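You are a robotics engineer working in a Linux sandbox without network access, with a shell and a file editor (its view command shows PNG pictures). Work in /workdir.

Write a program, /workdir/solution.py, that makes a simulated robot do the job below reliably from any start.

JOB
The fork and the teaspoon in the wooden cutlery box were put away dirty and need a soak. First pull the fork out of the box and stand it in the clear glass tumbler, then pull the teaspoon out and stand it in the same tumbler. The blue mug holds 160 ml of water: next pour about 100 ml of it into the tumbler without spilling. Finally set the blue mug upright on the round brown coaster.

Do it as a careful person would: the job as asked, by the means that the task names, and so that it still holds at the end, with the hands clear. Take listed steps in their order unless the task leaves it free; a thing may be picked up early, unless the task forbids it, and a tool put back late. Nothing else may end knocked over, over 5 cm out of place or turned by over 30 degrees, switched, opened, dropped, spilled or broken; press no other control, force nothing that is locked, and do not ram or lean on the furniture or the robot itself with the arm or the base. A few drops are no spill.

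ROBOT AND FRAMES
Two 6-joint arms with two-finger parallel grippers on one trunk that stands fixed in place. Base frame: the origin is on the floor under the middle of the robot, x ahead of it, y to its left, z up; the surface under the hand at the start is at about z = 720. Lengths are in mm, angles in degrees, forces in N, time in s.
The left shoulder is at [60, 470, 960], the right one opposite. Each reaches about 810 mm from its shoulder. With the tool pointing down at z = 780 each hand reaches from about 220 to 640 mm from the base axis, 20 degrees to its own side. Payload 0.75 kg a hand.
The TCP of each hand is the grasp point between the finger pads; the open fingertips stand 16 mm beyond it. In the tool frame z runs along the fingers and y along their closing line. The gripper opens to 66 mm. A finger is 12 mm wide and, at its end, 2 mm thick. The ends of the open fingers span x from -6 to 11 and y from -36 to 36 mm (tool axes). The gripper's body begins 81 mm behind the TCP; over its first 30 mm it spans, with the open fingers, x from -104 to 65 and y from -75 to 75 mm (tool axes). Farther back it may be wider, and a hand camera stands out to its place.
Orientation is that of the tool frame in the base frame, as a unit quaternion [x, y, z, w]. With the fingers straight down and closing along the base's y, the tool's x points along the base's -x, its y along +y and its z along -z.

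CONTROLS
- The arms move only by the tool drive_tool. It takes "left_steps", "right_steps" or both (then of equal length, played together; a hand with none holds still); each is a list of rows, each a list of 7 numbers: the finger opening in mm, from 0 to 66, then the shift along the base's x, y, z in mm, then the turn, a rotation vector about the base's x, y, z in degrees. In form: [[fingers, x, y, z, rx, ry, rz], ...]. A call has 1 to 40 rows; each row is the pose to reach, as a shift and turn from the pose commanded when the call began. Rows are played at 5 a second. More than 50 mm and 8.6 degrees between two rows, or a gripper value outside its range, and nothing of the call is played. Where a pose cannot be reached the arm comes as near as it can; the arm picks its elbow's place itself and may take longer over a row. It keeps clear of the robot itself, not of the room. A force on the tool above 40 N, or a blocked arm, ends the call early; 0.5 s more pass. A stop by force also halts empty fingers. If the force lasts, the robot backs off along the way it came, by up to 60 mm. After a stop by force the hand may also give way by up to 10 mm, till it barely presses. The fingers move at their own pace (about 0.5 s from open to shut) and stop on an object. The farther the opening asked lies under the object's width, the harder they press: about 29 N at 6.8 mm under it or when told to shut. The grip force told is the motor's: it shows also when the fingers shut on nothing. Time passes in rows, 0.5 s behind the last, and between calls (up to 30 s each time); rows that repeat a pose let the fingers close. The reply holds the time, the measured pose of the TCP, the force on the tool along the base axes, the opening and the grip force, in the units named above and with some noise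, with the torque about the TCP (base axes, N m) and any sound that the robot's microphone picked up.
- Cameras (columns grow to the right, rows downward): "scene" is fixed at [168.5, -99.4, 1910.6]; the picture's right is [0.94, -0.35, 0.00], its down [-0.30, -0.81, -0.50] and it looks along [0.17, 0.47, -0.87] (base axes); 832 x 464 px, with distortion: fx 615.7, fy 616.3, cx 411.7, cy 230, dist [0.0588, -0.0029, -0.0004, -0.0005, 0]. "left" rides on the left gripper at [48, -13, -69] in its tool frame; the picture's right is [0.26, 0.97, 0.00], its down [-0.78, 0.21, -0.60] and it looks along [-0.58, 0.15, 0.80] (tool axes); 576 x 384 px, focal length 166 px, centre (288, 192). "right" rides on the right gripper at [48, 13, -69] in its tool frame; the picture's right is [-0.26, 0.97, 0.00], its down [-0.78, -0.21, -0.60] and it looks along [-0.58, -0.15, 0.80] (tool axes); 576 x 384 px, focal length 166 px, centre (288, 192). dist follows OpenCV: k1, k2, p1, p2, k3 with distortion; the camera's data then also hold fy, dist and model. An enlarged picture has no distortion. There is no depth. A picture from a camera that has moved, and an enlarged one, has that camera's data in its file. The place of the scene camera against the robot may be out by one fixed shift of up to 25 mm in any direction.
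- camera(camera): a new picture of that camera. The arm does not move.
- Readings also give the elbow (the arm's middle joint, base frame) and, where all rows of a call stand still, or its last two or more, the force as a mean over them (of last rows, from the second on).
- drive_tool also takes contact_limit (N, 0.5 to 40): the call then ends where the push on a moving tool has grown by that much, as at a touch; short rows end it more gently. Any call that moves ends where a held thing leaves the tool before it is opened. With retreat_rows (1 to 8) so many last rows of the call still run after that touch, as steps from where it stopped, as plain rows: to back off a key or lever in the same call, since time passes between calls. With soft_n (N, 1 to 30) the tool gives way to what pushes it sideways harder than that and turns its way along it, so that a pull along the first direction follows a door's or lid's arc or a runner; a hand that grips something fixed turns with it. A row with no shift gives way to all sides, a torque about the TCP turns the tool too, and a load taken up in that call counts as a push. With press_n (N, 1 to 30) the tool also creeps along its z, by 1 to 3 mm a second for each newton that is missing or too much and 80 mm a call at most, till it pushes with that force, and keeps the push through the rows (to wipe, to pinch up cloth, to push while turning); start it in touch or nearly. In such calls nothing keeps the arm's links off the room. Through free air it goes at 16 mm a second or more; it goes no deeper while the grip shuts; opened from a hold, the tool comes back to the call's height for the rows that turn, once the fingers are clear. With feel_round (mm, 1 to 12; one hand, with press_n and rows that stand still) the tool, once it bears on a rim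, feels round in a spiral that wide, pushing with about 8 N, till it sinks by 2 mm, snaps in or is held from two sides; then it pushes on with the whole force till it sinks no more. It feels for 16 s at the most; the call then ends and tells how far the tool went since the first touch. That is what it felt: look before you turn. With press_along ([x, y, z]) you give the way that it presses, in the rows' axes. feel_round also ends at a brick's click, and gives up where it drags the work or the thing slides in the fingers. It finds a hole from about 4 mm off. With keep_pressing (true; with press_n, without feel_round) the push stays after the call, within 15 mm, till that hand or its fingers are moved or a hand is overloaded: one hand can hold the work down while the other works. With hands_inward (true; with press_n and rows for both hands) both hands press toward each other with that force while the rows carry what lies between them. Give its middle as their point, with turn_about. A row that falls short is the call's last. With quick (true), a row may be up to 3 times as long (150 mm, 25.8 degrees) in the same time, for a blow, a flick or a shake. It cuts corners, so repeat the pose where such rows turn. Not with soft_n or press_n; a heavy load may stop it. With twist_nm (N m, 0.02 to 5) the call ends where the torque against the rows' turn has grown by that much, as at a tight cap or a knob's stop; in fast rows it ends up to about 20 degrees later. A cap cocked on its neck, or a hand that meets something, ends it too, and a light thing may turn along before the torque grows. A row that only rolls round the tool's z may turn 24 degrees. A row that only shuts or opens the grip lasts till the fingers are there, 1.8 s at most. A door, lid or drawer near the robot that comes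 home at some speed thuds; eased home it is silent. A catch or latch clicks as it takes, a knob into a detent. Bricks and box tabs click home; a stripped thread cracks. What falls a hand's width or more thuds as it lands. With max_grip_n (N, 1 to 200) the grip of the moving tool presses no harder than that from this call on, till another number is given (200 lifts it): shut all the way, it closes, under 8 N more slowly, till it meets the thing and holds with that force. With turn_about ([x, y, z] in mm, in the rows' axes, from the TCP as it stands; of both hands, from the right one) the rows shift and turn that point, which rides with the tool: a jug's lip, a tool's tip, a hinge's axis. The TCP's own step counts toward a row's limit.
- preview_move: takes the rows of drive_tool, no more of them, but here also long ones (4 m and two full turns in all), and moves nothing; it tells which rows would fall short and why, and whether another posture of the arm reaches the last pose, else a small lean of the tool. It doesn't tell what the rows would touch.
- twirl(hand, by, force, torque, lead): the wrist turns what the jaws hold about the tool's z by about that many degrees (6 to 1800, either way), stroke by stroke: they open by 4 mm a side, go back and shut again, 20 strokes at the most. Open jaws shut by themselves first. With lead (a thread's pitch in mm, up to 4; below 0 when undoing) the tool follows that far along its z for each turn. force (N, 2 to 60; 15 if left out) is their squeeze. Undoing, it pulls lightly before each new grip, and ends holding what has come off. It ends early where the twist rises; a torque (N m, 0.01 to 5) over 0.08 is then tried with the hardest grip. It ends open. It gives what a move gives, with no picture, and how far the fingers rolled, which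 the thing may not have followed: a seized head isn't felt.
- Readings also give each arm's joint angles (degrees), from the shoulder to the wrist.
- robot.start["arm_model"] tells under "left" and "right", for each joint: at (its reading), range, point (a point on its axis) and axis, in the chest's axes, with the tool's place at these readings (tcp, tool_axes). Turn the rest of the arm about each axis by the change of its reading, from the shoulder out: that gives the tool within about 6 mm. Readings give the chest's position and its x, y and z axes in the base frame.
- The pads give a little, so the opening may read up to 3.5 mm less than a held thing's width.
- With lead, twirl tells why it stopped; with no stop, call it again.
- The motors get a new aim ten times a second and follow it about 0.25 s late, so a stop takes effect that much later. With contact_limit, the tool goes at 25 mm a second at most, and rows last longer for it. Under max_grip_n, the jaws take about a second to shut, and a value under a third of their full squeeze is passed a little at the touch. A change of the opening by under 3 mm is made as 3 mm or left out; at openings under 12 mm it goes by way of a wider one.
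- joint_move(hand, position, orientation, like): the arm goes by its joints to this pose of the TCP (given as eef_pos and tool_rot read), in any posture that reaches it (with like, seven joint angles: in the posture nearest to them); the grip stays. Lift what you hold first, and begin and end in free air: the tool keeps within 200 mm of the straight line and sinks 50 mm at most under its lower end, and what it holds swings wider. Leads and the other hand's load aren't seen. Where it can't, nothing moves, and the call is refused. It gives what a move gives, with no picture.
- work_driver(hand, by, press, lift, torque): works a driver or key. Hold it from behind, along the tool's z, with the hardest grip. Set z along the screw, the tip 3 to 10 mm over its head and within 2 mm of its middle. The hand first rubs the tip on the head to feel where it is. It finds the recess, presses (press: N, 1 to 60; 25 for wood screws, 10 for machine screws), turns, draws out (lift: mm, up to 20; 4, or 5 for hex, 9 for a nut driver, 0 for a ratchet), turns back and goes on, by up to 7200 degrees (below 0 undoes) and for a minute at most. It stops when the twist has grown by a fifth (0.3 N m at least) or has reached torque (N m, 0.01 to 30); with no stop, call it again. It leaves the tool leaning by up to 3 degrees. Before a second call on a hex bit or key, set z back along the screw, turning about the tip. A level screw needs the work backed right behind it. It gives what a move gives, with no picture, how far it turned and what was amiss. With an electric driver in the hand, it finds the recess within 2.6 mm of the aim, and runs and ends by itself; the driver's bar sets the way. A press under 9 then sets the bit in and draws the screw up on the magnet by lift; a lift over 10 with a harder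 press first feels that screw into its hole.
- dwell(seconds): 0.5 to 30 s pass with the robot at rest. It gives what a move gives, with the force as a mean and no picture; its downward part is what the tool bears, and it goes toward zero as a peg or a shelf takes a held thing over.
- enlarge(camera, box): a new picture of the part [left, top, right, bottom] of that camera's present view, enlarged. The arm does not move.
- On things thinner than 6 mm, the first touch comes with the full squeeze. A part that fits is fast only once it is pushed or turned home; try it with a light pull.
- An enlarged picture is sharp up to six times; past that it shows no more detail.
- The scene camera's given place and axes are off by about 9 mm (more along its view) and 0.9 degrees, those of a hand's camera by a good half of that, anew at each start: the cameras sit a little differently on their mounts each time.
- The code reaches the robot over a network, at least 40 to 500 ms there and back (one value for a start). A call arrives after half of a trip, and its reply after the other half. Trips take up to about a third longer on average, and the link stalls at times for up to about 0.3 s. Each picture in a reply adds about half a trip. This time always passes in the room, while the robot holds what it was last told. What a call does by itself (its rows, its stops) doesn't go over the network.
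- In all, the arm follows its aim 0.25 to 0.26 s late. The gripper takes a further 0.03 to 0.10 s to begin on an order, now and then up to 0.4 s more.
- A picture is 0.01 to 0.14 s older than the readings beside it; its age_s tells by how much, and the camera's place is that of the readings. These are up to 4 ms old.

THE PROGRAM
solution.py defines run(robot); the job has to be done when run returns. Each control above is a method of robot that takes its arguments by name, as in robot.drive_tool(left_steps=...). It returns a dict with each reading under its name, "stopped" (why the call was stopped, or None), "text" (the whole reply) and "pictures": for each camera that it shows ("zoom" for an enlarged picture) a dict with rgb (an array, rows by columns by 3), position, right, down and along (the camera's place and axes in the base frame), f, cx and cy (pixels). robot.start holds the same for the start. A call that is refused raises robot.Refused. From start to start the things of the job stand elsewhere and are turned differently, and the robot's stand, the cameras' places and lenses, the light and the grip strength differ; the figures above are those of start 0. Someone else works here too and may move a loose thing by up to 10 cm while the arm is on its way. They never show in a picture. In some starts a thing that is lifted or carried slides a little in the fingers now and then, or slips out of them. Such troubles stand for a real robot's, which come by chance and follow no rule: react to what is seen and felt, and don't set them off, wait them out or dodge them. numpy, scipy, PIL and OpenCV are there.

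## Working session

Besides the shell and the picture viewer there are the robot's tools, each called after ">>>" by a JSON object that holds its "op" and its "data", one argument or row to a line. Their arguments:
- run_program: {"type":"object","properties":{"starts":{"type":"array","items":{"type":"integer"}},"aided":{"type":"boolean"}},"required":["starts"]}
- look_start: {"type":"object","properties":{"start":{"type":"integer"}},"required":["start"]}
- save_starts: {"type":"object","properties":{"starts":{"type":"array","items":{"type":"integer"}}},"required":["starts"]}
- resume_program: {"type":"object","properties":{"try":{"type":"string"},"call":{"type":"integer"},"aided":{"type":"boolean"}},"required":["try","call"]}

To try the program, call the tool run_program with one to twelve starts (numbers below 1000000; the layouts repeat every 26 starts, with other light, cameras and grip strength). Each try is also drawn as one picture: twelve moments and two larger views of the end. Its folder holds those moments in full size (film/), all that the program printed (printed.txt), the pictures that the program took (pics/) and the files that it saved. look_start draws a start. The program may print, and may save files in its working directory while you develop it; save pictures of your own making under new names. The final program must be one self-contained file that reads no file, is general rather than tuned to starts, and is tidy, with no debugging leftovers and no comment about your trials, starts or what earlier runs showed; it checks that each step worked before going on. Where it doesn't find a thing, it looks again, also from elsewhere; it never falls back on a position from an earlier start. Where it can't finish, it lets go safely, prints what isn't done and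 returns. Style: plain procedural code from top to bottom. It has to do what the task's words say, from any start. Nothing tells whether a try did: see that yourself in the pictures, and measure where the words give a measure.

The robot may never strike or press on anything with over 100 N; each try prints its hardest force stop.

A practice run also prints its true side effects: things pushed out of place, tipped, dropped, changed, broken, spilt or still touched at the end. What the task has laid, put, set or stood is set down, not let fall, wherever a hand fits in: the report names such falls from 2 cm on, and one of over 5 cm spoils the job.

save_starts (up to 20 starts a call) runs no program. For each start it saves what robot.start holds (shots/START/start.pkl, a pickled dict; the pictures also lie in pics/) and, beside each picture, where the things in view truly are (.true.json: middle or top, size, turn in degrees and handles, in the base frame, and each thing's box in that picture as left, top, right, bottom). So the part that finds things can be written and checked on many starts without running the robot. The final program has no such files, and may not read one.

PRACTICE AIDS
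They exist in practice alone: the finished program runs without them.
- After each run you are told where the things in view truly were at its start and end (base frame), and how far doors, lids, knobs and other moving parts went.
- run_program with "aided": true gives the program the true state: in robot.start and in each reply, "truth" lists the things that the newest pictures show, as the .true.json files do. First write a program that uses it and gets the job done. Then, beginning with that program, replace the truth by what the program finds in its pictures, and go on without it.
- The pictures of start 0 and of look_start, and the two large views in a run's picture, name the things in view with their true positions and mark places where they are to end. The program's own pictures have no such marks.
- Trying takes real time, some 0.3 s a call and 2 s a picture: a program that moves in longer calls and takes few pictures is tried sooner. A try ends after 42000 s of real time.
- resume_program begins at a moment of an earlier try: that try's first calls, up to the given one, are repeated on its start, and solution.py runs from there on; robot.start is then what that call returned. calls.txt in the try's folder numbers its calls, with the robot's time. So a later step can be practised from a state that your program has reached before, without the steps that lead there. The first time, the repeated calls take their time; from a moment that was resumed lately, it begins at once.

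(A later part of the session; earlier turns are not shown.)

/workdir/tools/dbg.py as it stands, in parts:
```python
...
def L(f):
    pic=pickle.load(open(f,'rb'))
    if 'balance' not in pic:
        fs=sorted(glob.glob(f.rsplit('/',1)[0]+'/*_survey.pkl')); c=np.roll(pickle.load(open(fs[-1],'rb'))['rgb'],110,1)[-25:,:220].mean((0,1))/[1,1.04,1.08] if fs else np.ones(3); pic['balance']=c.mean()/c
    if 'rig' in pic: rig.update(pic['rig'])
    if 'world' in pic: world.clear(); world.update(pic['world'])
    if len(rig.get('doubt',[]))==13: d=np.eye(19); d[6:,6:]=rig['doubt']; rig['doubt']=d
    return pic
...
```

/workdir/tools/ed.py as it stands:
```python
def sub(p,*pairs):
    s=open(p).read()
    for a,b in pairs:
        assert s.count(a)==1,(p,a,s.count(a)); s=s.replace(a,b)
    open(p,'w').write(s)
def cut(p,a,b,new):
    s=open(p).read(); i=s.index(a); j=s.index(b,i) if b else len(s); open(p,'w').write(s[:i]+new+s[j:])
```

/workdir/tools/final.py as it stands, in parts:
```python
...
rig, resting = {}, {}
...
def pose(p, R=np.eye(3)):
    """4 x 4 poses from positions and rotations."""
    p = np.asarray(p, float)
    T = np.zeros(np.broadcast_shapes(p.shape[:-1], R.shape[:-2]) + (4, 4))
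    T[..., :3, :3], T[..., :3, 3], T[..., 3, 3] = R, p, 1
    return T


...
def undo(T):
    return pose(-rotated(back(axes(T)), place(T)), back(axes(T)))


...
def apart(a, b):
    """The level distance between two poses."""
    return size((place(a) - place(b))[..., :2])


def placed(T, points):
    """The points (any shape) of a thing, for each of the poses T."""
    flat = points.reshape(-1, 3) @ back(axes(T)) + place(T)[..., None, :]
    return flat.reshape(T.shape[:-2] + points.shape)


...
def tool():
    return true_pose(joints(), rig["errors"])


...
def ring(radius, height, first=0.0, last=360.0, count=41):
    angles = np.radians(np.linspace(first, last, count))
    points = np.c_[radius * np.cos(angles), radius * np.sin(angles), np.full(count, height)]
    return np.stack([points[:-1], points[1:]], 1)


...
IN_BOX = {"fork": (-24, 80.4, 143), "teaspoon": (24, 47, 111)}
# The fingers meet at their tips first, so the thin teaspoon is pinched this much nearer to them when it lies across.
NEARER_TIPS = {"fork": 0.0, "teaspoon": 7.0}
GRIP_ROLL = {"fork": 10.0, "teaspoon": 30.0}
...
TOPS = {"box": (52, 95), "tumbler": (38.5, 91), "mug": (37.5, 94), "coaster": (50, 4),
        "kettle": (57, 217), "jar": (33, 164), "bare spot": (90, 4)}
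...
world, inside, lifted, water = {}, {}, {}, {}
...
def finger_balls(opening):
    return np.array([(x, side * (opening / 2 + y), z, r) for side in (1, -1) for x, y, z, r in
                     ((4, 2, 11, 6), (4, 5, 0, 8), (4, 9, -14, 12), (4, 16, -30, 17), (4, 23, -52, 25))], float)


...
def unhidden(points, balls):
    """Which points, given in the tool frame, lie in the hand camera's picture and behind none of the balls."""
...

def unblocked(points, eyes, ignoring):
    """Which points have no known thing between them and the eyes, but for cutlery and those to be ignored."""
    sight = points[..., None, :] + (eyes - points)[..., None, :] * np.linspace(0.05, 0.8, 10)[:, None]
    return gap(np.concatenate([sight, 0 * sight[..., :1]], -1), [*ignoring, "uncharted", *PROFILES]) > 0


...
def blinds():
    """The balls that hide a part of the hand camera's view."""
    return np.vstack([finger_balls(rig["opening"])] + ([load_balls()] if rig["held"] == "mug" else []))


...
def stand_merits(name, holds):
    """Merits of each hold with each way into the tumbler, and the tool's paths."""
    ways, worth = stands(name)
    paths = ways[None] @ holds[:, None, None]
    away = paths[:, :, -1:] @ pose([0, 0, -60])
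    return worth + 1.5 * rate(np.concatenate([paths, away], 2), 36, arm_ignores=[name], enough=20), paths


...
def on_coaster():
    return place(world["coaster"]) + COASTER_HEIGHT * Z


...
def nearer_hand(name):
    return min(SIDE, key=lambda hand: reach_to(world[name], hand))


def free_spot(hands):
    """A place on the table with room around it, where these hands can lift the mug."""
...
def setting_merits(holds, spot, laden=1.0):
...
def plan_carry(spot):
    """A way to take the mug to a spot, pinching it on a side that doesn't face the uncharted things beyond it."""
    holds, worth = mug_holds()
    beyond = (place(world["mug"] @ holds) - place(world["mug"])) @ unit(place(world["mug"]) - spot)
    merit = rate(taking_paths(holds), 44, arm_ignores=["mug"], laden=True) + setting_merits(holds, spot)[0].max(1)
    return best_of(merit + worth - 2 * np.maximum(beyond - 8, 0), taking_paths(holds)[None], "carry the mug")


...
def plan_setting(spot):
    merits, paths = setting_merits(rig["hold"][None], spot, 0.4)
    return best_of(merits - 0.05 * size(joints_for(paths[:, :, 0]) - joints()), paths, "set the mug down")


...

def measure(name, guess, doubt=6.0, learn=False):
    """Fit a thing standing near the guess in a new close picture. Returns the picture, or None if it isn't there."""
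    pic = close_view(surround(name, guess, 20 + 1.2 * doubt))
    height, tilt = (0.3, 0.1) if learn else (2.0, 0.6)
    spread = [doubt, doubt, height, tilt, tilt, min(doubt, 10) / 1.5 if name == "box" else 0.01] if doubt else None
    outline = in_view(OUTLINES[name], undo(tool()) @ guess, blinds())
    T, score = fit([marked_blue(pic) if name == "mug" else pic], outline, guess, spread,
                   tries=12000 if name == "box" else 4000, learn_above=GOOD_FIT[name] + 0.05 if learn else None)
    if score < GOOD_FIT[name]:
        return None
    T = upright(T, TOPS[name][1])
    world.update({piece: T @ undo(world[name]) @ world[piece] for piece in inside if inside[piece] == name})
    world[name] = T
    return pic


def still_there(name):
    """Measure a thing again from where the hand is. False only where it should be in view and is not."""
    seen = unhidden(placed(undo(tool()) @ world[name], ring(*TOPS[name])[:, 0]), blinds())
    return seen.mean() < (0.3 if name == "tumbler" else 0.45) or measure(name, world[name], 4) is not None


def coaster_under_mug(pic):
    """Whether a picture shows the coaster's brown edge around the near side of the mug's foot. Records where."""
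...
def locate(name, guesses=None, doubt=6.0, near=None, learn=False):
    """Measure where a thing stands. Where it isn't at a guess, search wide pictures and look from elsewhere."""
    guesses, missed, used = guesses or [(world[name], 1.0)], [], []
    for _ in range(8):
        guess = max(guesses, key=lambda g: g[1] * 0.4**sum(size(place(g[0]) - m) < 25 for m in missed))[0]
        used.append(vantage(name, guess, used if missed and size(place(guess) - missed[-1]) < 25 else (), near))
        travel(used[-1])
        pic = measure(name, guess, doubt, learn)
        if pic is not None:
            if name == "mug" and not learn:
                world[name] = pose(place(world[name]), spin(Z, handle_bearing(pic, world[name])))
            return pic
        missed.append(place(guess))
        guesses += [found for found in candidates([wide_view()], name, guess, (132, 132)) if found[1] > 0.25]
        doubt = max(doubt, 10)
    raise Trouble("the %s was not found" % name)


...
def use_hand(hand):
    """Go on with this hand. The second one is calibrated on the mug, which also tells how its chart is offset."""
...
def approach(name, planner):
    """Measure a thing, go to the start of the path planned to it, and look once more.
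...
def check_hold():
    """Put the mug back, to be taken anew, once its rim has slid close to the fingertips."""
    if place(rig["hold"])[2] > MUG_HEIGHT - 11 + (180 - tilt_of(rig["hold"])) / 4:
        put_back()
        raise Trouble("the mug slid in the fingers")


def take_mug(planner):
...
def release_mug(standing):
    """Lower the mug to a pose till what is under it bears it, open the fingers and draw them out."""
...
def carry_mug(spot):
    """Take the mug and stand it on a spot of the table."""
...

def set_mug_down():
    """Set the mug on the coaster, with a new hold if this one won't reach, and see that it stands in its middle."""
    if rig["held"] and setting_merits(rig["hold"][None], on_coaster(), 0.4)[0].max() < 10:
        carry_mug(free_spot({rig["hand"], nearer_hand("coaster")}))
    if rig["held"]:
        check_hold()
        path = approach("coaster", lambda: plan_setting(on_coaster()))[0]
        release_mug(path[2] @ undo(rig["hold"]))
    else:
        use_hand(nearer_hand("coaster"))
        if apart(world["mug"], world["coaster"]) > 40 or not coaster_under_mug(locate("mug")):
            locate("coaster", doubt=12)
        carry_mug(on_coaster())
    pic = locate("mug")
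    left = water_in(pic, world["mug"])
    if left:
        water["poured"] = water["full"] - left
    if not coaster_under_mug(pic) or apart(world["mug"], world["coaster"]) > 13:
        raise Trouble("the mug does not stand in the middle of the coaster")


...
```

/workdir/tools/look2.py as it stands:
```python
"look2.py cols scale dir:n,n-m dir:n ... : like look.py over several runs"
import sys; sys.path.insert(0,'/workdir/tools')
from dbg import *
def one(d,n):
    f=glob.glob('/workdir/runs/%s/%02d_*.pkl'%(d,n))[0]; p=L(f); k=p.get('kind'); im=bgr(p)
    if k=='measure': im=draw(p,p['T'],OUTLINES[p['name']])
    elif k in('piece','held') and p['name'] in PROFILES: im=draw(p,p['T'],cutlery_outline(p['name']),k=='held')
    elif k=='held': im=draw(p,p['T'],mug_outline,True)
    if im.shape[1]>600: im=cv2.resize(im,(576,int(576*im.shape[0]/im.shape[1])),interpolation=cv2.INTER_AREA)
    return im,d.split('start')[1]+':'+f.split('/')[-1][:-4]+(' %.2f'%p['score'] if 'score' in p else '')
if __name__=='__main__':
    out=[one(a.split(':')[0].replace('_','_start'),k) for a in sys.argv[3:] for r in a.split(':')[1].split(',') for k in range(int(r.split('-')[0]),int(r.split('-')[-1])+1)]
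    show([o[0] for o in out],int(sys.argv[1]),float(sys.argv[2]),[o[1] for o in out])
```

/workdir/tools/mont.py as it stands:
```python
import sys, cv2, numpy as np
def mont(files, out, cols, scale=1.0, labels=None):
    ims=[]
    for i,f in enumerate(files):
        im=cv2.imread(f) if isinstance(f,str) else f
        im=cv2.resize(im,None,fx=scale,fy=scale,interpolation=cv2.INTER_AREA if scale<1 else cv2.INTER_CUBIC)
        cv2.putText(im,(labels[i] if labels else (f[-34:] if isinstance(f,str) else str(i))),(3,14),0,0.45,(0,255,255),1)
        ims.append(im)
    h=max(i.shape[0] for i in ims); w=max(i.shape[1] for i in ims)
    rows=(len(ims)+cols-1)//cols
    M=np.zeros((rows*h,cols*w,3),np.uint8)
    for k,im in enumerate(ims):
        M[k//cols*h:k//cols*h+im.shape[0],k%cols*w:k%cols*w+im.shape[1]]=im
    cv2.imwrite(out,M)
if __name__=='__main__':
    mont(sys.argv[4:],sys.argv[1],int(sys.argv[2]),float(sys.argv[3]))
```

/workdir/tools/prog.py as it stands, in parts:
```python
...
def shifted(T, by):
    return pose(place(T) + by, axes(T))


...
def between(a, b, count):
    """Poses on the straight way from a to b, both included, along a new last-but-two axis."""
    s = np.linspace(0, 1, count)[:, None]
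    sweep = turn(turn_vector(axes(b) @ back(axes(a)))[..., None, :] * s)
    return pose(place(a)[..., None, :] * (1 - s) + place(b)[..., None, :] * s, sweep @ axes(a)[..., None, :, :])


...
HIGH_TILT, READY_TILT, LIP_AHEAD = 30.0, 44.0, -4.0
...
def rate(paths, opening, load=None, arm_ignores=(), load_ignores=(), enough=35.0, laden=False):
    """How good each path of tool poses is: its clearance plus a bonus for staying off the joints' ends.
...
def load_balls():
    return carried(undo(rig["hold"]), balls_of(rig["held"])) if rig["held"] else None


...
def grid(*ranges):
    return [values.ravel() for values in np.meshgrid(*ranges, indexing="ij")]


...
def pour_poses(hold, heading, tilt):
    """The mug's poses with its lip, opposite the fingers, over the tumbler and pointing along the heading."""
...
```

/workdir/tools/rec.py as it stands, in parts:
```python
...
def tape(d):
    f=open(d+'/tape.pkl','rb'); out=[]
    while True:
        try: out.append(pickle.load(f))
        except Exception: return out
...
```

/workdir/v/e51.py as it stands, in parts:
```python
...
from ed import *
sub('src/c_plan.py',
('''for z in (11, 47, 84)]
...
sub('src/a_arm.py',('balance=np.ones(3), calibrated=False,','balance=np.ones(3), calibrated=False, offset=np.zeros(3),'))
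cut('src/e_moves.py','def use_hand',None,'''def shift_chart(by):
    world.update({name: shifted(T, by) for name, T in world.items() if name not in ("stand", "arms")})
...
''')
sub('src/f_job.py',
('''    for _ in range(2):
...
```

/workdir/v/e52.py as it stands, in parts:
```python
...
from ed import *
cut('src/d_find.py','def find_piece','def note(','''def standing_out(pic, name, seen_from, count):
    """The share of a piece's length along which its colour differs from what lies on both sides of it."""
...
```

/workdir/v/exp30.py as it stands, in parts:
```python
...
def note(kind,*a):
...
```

```bash
cd /workdir && python3 - <<'E'
import sys; sys.path.insert(0,'tools')
from dbg import *
t=tape('runs/053_start150')
for i in range(68,88):
    n,k,r=t[i]
    if 'right_grip_width' in r: print(i,n,r['right_grip_width'],r['right_finger_force'],r.get('heard'))
E
grep "seen tumbler" runs/053_start150/log.txt; python3 tools/look2.py 3 1.0 053_150:21,23,24; cat v/t55.py
```

```text
68 drive_tool 41.9 0.0 None
69 drive_tool 0.0 32.1 None
70 drive_tool 0.0 31.8 None
71 dwell 0.0 31.7 None
73 drive_tool 0.0 32.6 None
74 drive_tool 0.0 32.3 None
75 dwell 0.0 32.0 None
77 drive_tool 0.0 32.5 None
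78 dwell 0.0 31.9 None
80 drive_tool 0.0 32.4 None
81 drive_tool 0.0 32.1 None
82 dwell 0.0 32.2 None
84 drive_tool 36.0 0.7 None
85 drive_tool 36.0 0.9 None
86 drive_tool 66.0 0.0 None
87 drive_tool 66.0 0.0 None
 23 c77 t151 seen tumbler 0.0
 25 c83 t160 seen tumbler 0.2
import sys,re; sys.path.insert(0,'/workdir/tools')
from dbg import *
rows=[]
for d in sorted(sum([glob.glob('/workdir/runs/%s_start*'%r) for r in sys.argv[1:]],[])):
    s=open(d+'/log.txt').read(); li=re.findall(r'lifted (\S+) (\S+)',s); st=re.findall(r'grasp teaspoon .* steep (\S+)',s)
    fs=sorted(glob.glob(d+'/*_held_teaspoon.pkl'),key=lambda f:int(f.split('/')[-1].split('_')[0]))
    if not fs or len(li)<2: continue
    p=L(fs[0]); line=placed(p['T'],spine('teaspoon',200)[:,:3]); i=np.abs(line[:,0]-9).argmin()
    rows.append((float(li[-1][1])/float(li[0][1]),d[14:],st[-1],li[-1],li[0][0],'z at x=9: %.1f'%line[i,2],'hold',place(p['T'])))
for r in sorted(rows,key=lambda r:r[0]): print('%.2f'%r[0],*r[1:])
```

View /workdir/v/a.png

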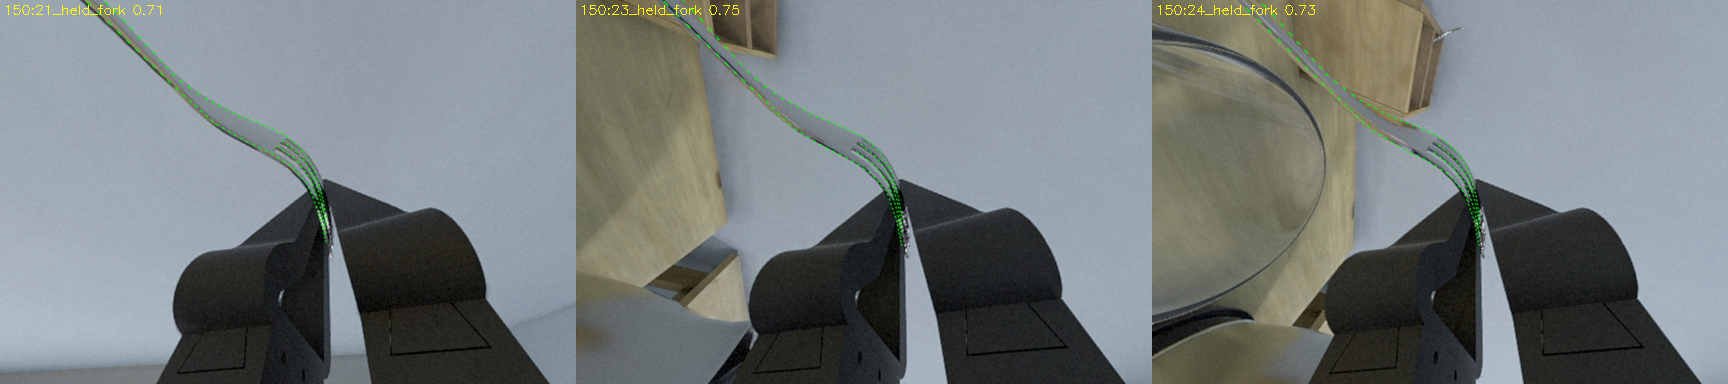

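```bash
cd /workdir && (python3 v/t6.py > v/plans_before.txt 2>&1); python3 - <<'E'
import sys; sys.path.insert(0,'tools')
from ed import *
sub('src/c_plan.py',
('''# The fingers meet at their tips first, so the thin teaspoon is pinched this much nearer to them when it lies across.
NEARER_TIPS = {"fork": 0.0, "teaspoon": 7.0}''','''# The fingers meet at their tips first, so a piece that lies across them is pinched this much nearer to the tips.
NEARER_TIPS = {"fork": 3.0, "teaspoon": 7.0}'''),
('''def unblocked(points''','''def in_sight(name, T, balls):
    """The share of a thing's upper edge that the hand's camera sees past the balls from each tool pose."""
    return unhidden(placed(undo(T) @ world[name], ring(*TOPS[name])[:, 0]), balls).mean(-1)


def unblocked(points'''),
('''    """Merits of each hold with each way into the tumbler, and the tool's paths."""''',
 '''    """Merits of each hold with each way into the tumbler, which should be in sight at its end, and the tool's paths."""'''),
('''    away = paths[:, :, -1:] @ pose([0, 0, -60])
''','''    away = paths[:, :, -1:] @ pose([0, 0, -60])
    worth = worth + 100 * np.minimum(in_sight("tumbler", paths[:, :, -1], finger_balls(3)), 0.35)
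'''))
sub('src/d_find.py',
('''    seen = unhidden(placed(undo(tool()) @ world[name], ring(*TOPS[name])[:, 0]), blinds())
    note("seen", name, seen.mean())
    return seen.mean() < (0.3 if name == "tumbler" else 0.45) or measure(name, world[name], 4) is not None
''','''    note("seen", name, in_sight(name, tool(), blinds()))
    return in_sight(name, tool(), blinds()) < 0.3 or measure(name, world[name], 4) is not None
'''),
('''def measure(name, guess, doubt=6.0, learn=False):''','''def measure(name, guess, doubt=6.0, learn=False, tilt=0.6):'''),
('''(0.3, 0.1) if learn else (2.0, 0.6)''','''(0.3, 0.1) if learn else (2.0, tilt)'''))
sub('src/e_moves.py',
('''pic = measure(name, guess, doubt, learn)''','''pic = measure(name, guess, doubt, learn, tilt=2.5 if missed and name == "mug" else 0.6)'''))
cut('src/f_job.py','def set_mug_down():','    pic = locate("mug")\n    left =','''def set_mug_down():
    """Set the mug on the coaster and see that it stands in its middle.

    It is taken anew where the hold won't reach the coaster, and held up for a look where it has missed the coaster.
    """
    if rig["held"] and setting_merits(rig["hold"][None], on_coaster(), 0.4)[0].max() < 10:
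        carry_mug(free_spot({rig["hand"], nearer_hand("coaster")}))
    if not rig["held"]:
        use_hand(nearer_hand("coaster"))
        if apart(world["mug"], world["coaster"]) > 70:
            locate("coaster", doubt=12)
        elif not coaster_under_mug(locate("mug")):
            take_mug(lambda: plan_carry(on_coaster()))
    if rig["held"]:
        check_hold()
        path = approach("coaster", lambda: plan_setting(on_coaster()))[0]
        release_mug(path[2] @ undo(rig["hold"]))
    else:
        carry_mug(on_coaster())
''')
E
python3 tools/build.py v/exp30.py; awk 'length>120 {print FNR": "$0}' tools/final.py; python3 v/t6.py > v/plans_after.txt 2>&1; diff <(sed 's/ [0-9.]*s$//' v/plans_before.txt) <(sed 's/ [0-9.]*s$//' v/plans_after.txt) | grep '^[<>]' | cut -c1-150; grep -h "seen \(box\|mug\)" runs/0{39,51}_start*/log.txt | awk '{print $(NF-1),substr($NF,1,4)}' | sort | uniq | awk '$2<0.5' | tr '\n' ';'
```

```text
<  0 | fork g36/21 v0.9 s29/26 lean 330/   0 | teas g16/18 v0.8 s27/17 lean 120/ 135 | mug g35/16 sl  0 pour 30/18 hd  60 set 45/17 [   8.   23.  128.
>  0 | fork g36/21 v0.9 s30/26 lean 330/   0 | teas g16/18 v0.8 s27/17 lean 120/ 135 | mug g35/16 sl  0 pour 30/18 hd  60 set 45/17 [   8.   23.  128.
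<  1 | fork g35/ 4 v0.4 s18/23 lean 180/  30 | teas g 8/10 v0.4 s30/18 lean  45/ 180 | mug g24/17 sl 10 pour 19/28 hd 160 set 51/-36 [ 78.  32. 110. -
>  1 | fork g37/ 5 v0.4 s18/23 lean 180/  30 | teas g 8/10 v0.4 s30/18 lean  45/ 180 | mug g24/17 sl 10 pour 19/28 hd 160 set 51/-36 [ 78.  32. 110. -
<  3 | fork g36/11 v0.5 s41/32 lean 180/  30 | teas g14/ 9 v0.5 s30/29 lean  90/ 135 | mug g19/15 sl  0 pour 18/27 hd 150 set 42/15 [ 77.  35. 102. -6
<  4 | fork g38/20 v0.9 s55/24 lean  45/   0 | teas g17/17 v0.8 s29/19 lean 195/  70 | mug g36/21 sl -0 pour 38/18 hd 120 set 42/24 [  71.   29.  114.
>  3 | fork g38/11 v0.5 s41/31 lean 180/  30 | teas g14/ 9 v0.5 s30/29 lean  90/ 135 | mug g19/15 sl  0 pour 18/27 hd 150 set 42/15 [ 77.  35. 102. -6
>  4 | fork g39/20 v0.9 s55/24 lean  45/   0 | teas g17/17 v0.8 s29/19 lean 195/  70 | mug g36/21 sl -0 pour 38/18 hd 120 set 42/24 [  71.   29.  114.
<  5 | fork g36/13 v0.5 s51/19 lean 225/  30 | teas g14/10 v0.5 s32/20 lean 330/  70 | mug g34/16 sl -0 pour 27/16 hd 270 set 39/ 5 [ 42.  24. 125. 12
<  6 | fork g38/21 v0.8 s36/17 lean 180/   0 | teas g17/16 v0.6 s26/40 lean  90/   0 | mug g42/16 sl  0 pour 18/37 hd 150 set 45/14 [ 65.  27. 120. -7
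<  7 | fork g37/19 v0.6 s55/42 lean  75/   0 | teas g17/16 v0.5 s18/11 lean 105/  35 | mug g45/10 sl  0 pour 30/27 hd 170 set 35/25 [ 70.  19. 138. -9
<  8 | fork g35/15 v0.5 s25/26 lean 195/   0 | teas g14/13 v0.5 s25/26 lean 345/ 180 | mug g22/19 sl-10 pour 36/ 2 hd 270 set 37/ 1 [ 21.  40.  93.  8
<  9 | fork g38/21 v0.9 s35/24 lean 240/   0 | teas g17/18 v0.8 s29/24 lean  75/   0 | mug g45/19 sl  0 pour 31/29 hd 150 set 45/14 [ 80.  26. 121. -6
< 10 | fork g38/16 v0.8 s55/15 lean 240/  30 | teas g17/15 v0.5 s31/28 lean  75/   0 | mug g44/12 sl 10 pour 34/33 hd 160 set 42/11 [ 70.  31. 111. -7
< 11 | fork g36/26 v0.9 s40/15 lean 255/   0 | teas g16/22 v0.8 s26/26 lean  75/   0 | mug g45/19 sl  0 pour 29/29 hd 160 set 37/33 [ 86.  20. 135. -7
>  5 | fork g38/13 v0.5 s49/19 lean 225/  30 | teas g14/10 v0.5 s32/20 lean 330/  70 | mug g34/16 sl -0 pour 27/16 hd 270 set 39/ 5 [ 42.  24. 125. 12
>  6 | fork g39/21 v0.8 s35/17 lean 180/   0 | teas g17/16 v0.6 s26/40 lean  90/   0 | mug g42/16 sl  0 pour 18/37 hd 150 set 45/14 [ 65.  27. 120. -7
>  7 | fork g39/20 v0.6 s55/42 lean  75/   0 | teas g17/16 v0.5 s18/11 lean 105/  35 | mug g45/10 sl  0 pour 30/27 hd 170 set 35/25 [ 70.  19. 138. -9
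>  8 | fork g38/13 v0.5 s24/26 lean 195/   0 | teas g14/13 v0.5 s25/26 lean 345/ 180 | mug g22/19 sl-10 pour 36/ 2 hd 270 set 37/ 1 [ 21.  40.  93.  8
>  9 | fork g39/21 v0.9 s34/24 lean 240/   0 | teas g17/18 v0.8 s29/24 lean  75/   0 | mug g45/19 sl  0 pour 31/29 hd 150 set 45/14 [ 80.  26. 121. -6
> 10 | fork g39/16 v0.8 s55/15 lean 240/  30 | teas g17/15 v0.5 s31/28 lean  75/   0 | mug g44/12 sl 10 pour 34/33 hd 160 set 42/11 [ 70.  31. 111. -7
> 11 | fork g36/26 v0.9 s41/15 lean 255/   0 | teas g16/22 v0.8 s26/26 lean  75/   0 | mug g45/19 sl  0 pour 29/29 hd 160 set 37/33 [ 86.  20. 135. -7
< 14 | fork g36/16 v0.6 s42/17 lean 240/  30 | teas g17/15 v0.5 s29/19 lean  30/ 180 | mug g42/ 7 sl  0 pour 27/12 hd 340 set 35/22 [ 35.  44.  83.  5
< 15 | fork g38/21 v0.9 s40/23 lean 225/   0 | teas g17/17 v0.8 s27/23 lean  30/ 180 | mug g37/33 sl  0 pour 25/16 hd 120 set 45/14 [ 70.  32. 109. -5
< 16 | fork g38/21 v0.8 s55/28 lean 240/   0 | teas g17/16 v0.6 s28/39 lean   0/ 180 | mug g22/17 sl -0 pour 32/28 hd 290 set 37/12 [ 40.  25. 123. 10
< 17 | fork g36/16 v0.6 s35/22 lean 225/  30 | teas g17/15 v0.5 s28/33 lean  75/  35 | mug g51/ 6 sl 10 pour 30/29 hd 160 set 51/ 8 [ 81.  25. 125. -6
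< 18 | fork g38/20 v0.9 s37/21 lean 240/  30 | teas g17/17 v0.8 s29/25 lean  75/   0 | mug g35/25 sl  0 pour 31/29 hd 150 set 39/30 [ 83.  24. 126. -6
< 19 | fork g38/25 v0.9 s55/39 lean  75/   0 | teas g16/16 v0.8 s17/20 lean 105/  35 | mug g44/19 sl  0 pour 29/29 hd 170 set 44/12 [ 75.  19. 136. -8
< 20 | fork g37/17 v0.5 s55/ 3 lean 195/ 150 | teas g14/17 v0.5 s32/16 lean  45/   0 | mug g45/23 sl  0 pour 19/23 hd 120 set 45/-23 [ 51.  39.  94. -
< 21 | fork g38/15 v0.8 s55/15 lean  45/   0 | teas g17/15 v0.5 s18/40 lean  75/  35 | mug g36/ 9 sl  0 pour 30/22 hd 140 set 41/22 [ 80.  32. 109. -5
< 22 | fork g38/16 v0.8 s55/37 lean  75/   0 | teas g17/16 v0.5 s31/16 lean 270/  70 | mug g40/ 9 sl  0 pour 28/31 hd 170 set 37/24 [ 68.  23. 128. -9
> 14 | fork g38/16 v0.6 s43/17 lean 240/  30 | teas g17/15 v0.5 s29/19 lean  30/ 180 | mug g42/ 7 sl  0 pour 27/12 hd 340 set 35/22 [ 35.  44.  83.  5
> 15 | fork g39/21 v0.9 s40/24 lean 225/   0 | teas g17/17 v0.8 s27/23 lean  30/ 180 | mug g37/33 sl  0 pour 25/16 hd 120 set 45/14 [ 70.  32. 109. -5
> 16 | fork g39/21 v0.8 s55/28 lean 240/   0 | teas g17/16 v0.6 s28/39 lean   0/ 180 | mug g22/17 sl -0 pour 32/28 hd 290 set 37/12 [ 40.  25. 123. 10
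> 17 | fork g38/16 v0.6 s34/22 lean 225/  30 | teas g17/15 v0.5 s28/33 lean  75/  35 | mug g51/ 6 sl 10 pour 30/29 hd 160 set 51/ 8 [ 81.  25. 125. -6
> 18 | fork g39/20 v0.9 s37/21 lean 240/  30 | teas g17/17 v0.8 s29/25 lean  75/   0 | mug g35/25 sl  0 pour 31/29 hd 150 set 39/30 [ 83.  24. 126. -6
> 19 | fork g39/25 v0.9 s55/38 lean  75/   0 | teas g16/16 v0.8 s17/20 lean 105/  35 | mug g44/19 sl  0 pour 29/29 hd 170 set 44/12 [ 75.  19. 136. -8
> 20 | fork g39/17 v0.6 s55/ 3 lean 195/ 150 | teas g14/17 v0.5 s32/16 lean  45/   0 | mug g45/23 sl  0 pour 19/23 hd 120 set 45/-23 [ 51.  39.  94. -
> 21 | fork g39/15 v0.8 s55/15 lean  45/   0 | teas g17/15 v0.5 s18/40 lean  75/  35 | mug g36/ 9 sl  0 pour 30/22 hd 140 set 41/22 [ 80.  32. 109. -5
> 22 | fork g39/16 v0.8 s55/36 lean  75/   0 | teas g17/16 v0.5 s31/16 lean 270/  70 | mug g40/ 9 sl  0 pour 28/31 hd 170 set 37/24 [ 68.  23. 128. -9
< 24 | fork g36/14 v0.4 s27/21 lean  75/   0 | teas g14/13 v0.5 s19/12 lean 105/  35 | mug g30/ 1 sl  0 pour 30/27 hd 170 set 34/-51 [270.8   5.9 720.
< 25 | fork g37/17 v0.6 s13/13 lean 240/   0 | teas g17/17 v0.5 s21/21 lean   0/ 180 | mug g45/33 sl -0 pour 36/12 hd 300 set 27/ 5 [ 24.  44.  84.  7
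> 24 | fork g38/14 v0.4 s28/21 lean  75/   0 | teas g14/13 v0.5 s19/12 lean 105/  35 | mug g30/ 1 sl  0 pour 30/27 hd 170 set 34/-51 [270.8   5.9 720.
> 25 | fork g39/17 v0.6 s13/13 lean 240/   0 | teas g17/17 v0.5 s21/21 lean   0/ 180 | mug g45/33 sl -0 pour 36/12 hd 300 set 27/ 5 [ 24.  44.  84.  7
```

```bash
cd /workdir && cat > v/t62.py <<'E'
import sys,re; sys.path.insert(0,'/workdir/tools')
from dbg import *
for d in sorted(glob.glob('/workdir/runs/039_start*')+glob.glob('/workdir/runs/051_start*')):
    m=re.search(r'^ *(\d+) c\d+ t\d+ pour ([\d.]+) ',open(d+'/log.txt').read(),re.M)
    if not m: continue
    p=L(glob.glob(d+'/%02d_*.pkl'%(int(m[1])-1))[0]); h=float(m[2]); out=[]
    T0=pour_poses(rig['hold'],h,np.array(HIGH_TILT))@rig['hold']
    for lim in (0,30,45):
        x,y=grid(np.arange(-lim,lim+1,15.),np.arange(-lim,lim+1,15.))
        T=shifted(T0,np.c_[x,y,0*x]); seen=in_sight('tumbler',T,blinds())
        r=rate(between(T,T0,3),4,load_balls(),laden=True); i=np.argmax(r+200*np.minimum(seen,.5)-.2*np.hypot(x,y))
        out.append('%.2f/%3.0f (%3.0f,%3.0f)'%(seen[i],r[i],x[i],y[i]))
    print(d[-12:],*out,sep='  ')
E
python3 v/t62.py
```

```text
039_start104  0.45/ 46 (  0,  0)  0.50/ 41 (  0,-15)  0.50/ 41 (  0,-15)
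039_start105  0.30/ 50 (  0,  0)  0.38/ 50 (  0,-15)  0.38/ 50 (  0,-15)
039_start107  0.33/ 50 (  0,  0)  0.33/ 50 (  0,  0)  0.33/ 50 (  0,  0)
039_start109  0.25/ 50 (  0,  0)  0.42/ 45 (  0, 30)  0.50/ 36 (-15, 45)
039_start112  0.00/ 36 (  0,  0)  0.50/ 35 (  0,-30)  0.50/ 35 (  0,-30)
039_start118  0.53/ 50 (  0,  0)  0.53/ 50 (  0,  0)  0.53/ 50 (  0,  0)
039_start128  0.05/ 47 (  0,  0)  0.05/ 47 (  0,  0)  0.17/ 43 (-45, 45)
039_start129  0.25/ 45 (  0,  0)  0.53/ 43 (-15, 30)  0.53/ 43 (-15, 30)
/039_start88  0.42/ 50 (  0,  0)  0.53/ 50 (  0, 15)  0.53/ 50 (  0, 15)
/039_start90  0.33/ 50 (  0,  0)  0.42/ 50 (-15,  0)  0.42/ 50 (-15,  0)
/039_start95  0.00/ 50 (  0,  0)  0.17/ 50 (-15, 30)  0.28/ 50 (-45, 45)
/039_start98  0.30/ 50 (  0,  0)  0.38/ 50 (-15, 30)  0.38/ 50 (-15, 30)
051_start130  0.17/ 50 (  0,  0)  0.38/ 50 ( 15, 30)  0.38/ 50 ( 15, 30)
051_start131  0.35/ 50 (  0,  0)  0.53/ 41 (-15, 30)  0.53/ 41 (-15, 30)
051_start132  0.45/ 40 (  0,  0)  0.55/ 40 (  0, 15)  0.55/ 40 (  0, 15)
051_start133  0.53/ 45 (  0,  0)  0.53/ 45 (  0,  0)  0.53/ 45 (  0,  0)
051_start134  0.23/ 50 (  0,  0)  0.38/ 50 (-15, 30)  0.38/ 50 (-15, 30)
051_start135  0.00/ 50 (  0,  0)  0.47/ 44 ( 15, 30)  0.50/ 50 (-45, 45)
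051_start137  0.23/ 50 (  0,  0)  0.55/ 50 (-30,-15)  0.55/ 50 (-30,-15)
051_start138  0.38/ 44 (  0,  0)  0.53/ 36 ( 15, 15)  0.53/ 36 ( 15, 15)
051_start144  0.38/ 50 (  0,  0)  0.50/ 50 (  0, 15)  0.50/ 50 (  0, 15)
051_start154  0.45/ 50 (  0,  0)  0.45/ 50 (  0,  0)  0.45/ 50 (  0,  0)
```

```bash
cd /workdir && ls && ls src src_052 tools && diff -r src src_052; wc -l src/* tools/final_052.py
```

```text
pics
runs
shots
solution.py
src
src_052
src_ctx6
src_ctx7
src_ctx8
src_ctx9
start0
tools
v
src:
__pycache__
a_arm.py
b_eye.py
c_plan.py
d_find.py
e_moves.py
f_job.py

src_052:
__pycache__
a_arm.py
b_eye.py
c_plan.py
d_find.py
e_moves.py
f_job.py

tools:
__pycache__
build.py
calls.py
cmd.py
common.py
cutgeo.py
dbg.py
dev.py
ed.py
errfit.py
errfit2.py
final.py
final_052.py
kin.py
lay.py
lg.sh
look.py
look2.py
mont.py
mot.py
plot.py
prog.py
rec.py
show.py
sm.sh
unused.py
vis.py
diff -r src/c_plan.py src_052/c_plan.py
16,17c16,17
< # The fingers meet at their tips first, so a piece that lies across them is pinched this much nearer to the tips.
< NEARER_TIPS = {"fork": 3.0, "teaspoon": 7.0}
---
> # The fingers meet at their tips first, so the thin teaspoon is pinched this much nearer to them when it lies across.
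> NEARER_TIPS = {"fork": 0.0, "teaspoon": 7.0}
146,150d145
< def in_sight(name, T, balls):
<     """The share of a thing's upper edge that the hand's camera sees past the balls from each tool pose."""
<     return unhidden(placed(undo(T) @ world[name], ring(*TOPS[name])[:, 0]), balls).mean(-1)
< 
< 
266c261
<     """Merits of each hold with each way into the tumbler, which should be in sight at its end, and the tool's paths."""
---
>     """Merits of each hold with each way into the tumbler, and the tool's paths."""
270d264
<     worth = worth + 100 * np.minimum(in_sight("tumbler", paths[:, :, -1], finger_balls(3)), 0.35)
diff -r src/d_find.py src_052/d_find.py
125c125
< def measure(name, guess, doubt=6.0, learn=False, tilt=0.6):
---
> def measure(name, guess, doubt=6.0, learn=False):
128c128
<     height, tilt = (0.3, 0.1) if learn else (2.0, tilt)
---
>     height, tilt = (0.3, 0.1) if learn else (2.0, 0.6)
144,145c144,146
<     note("seen", name, in_sight(name, tool(), blinds()))
<     return in_sight(name, tool(), blinds()) < 0.3 or measure(name, world[name], 4) is not None
---
>     seen = unhidden(placed(undo(tool()) @ world[name], ring(*TOPS[name])[:, 0]), blinds())
>     note("seen", name, seen.mean())
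>     return seen.mean() < (0.3 if name == "tumbler" else 0.45) or measure(name, world[name], 4) is not None
diff -r src/e_moves.py src_052/e_moves.py
123c123
<         pic = measure(name, guess, doubt, learn, tilt=2.5 if missed and name == "mug" else 0.6)
---
>         pic = measure(name, guess, doubt, learn)
diff -r src/f_job.py src_052/f_job.py
380,383c380
<     """Set the mug on the coaster and see that it stands in its middle.
< 
<     It is taken anew where the hold won't reach the coaster, and held up for a look where it has missed the coaster.
<     """
---
>     """Set the mug on the coaster, with a new hold if this one won't reach, and see that it stands in its middle."""
386,391d382
<     if not rig["held"]:
<         use_hand(nearer_hand("coaster"))
<         if apart(world["mug"], world["coaster"]) > 70:
<             locate("coaster", doubt=12)
<         elif not coaster_under_mug(locate("mug")):
<             take_mug(lambda: plan_carry(on_coaster()))
396a388,390
>         use_hand(nearer_hand("coaster"))
>         if apart(world["mug"], world["coaster"]) > 40 or not coaster_under_mug(locate("mug")):
>             locate("coaster", doubt=12)
      0 src/__pycache__
    253 src/a_arm.py
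    219 src/b_eye.py
    406 src/c_plan.py
    214 src/d_find.py
    226 src/e_moves.py
    475 src/f_job.py
   1750 tools/final_052.py
   3543 totalwc: src/__pycache__: Is a directory
```

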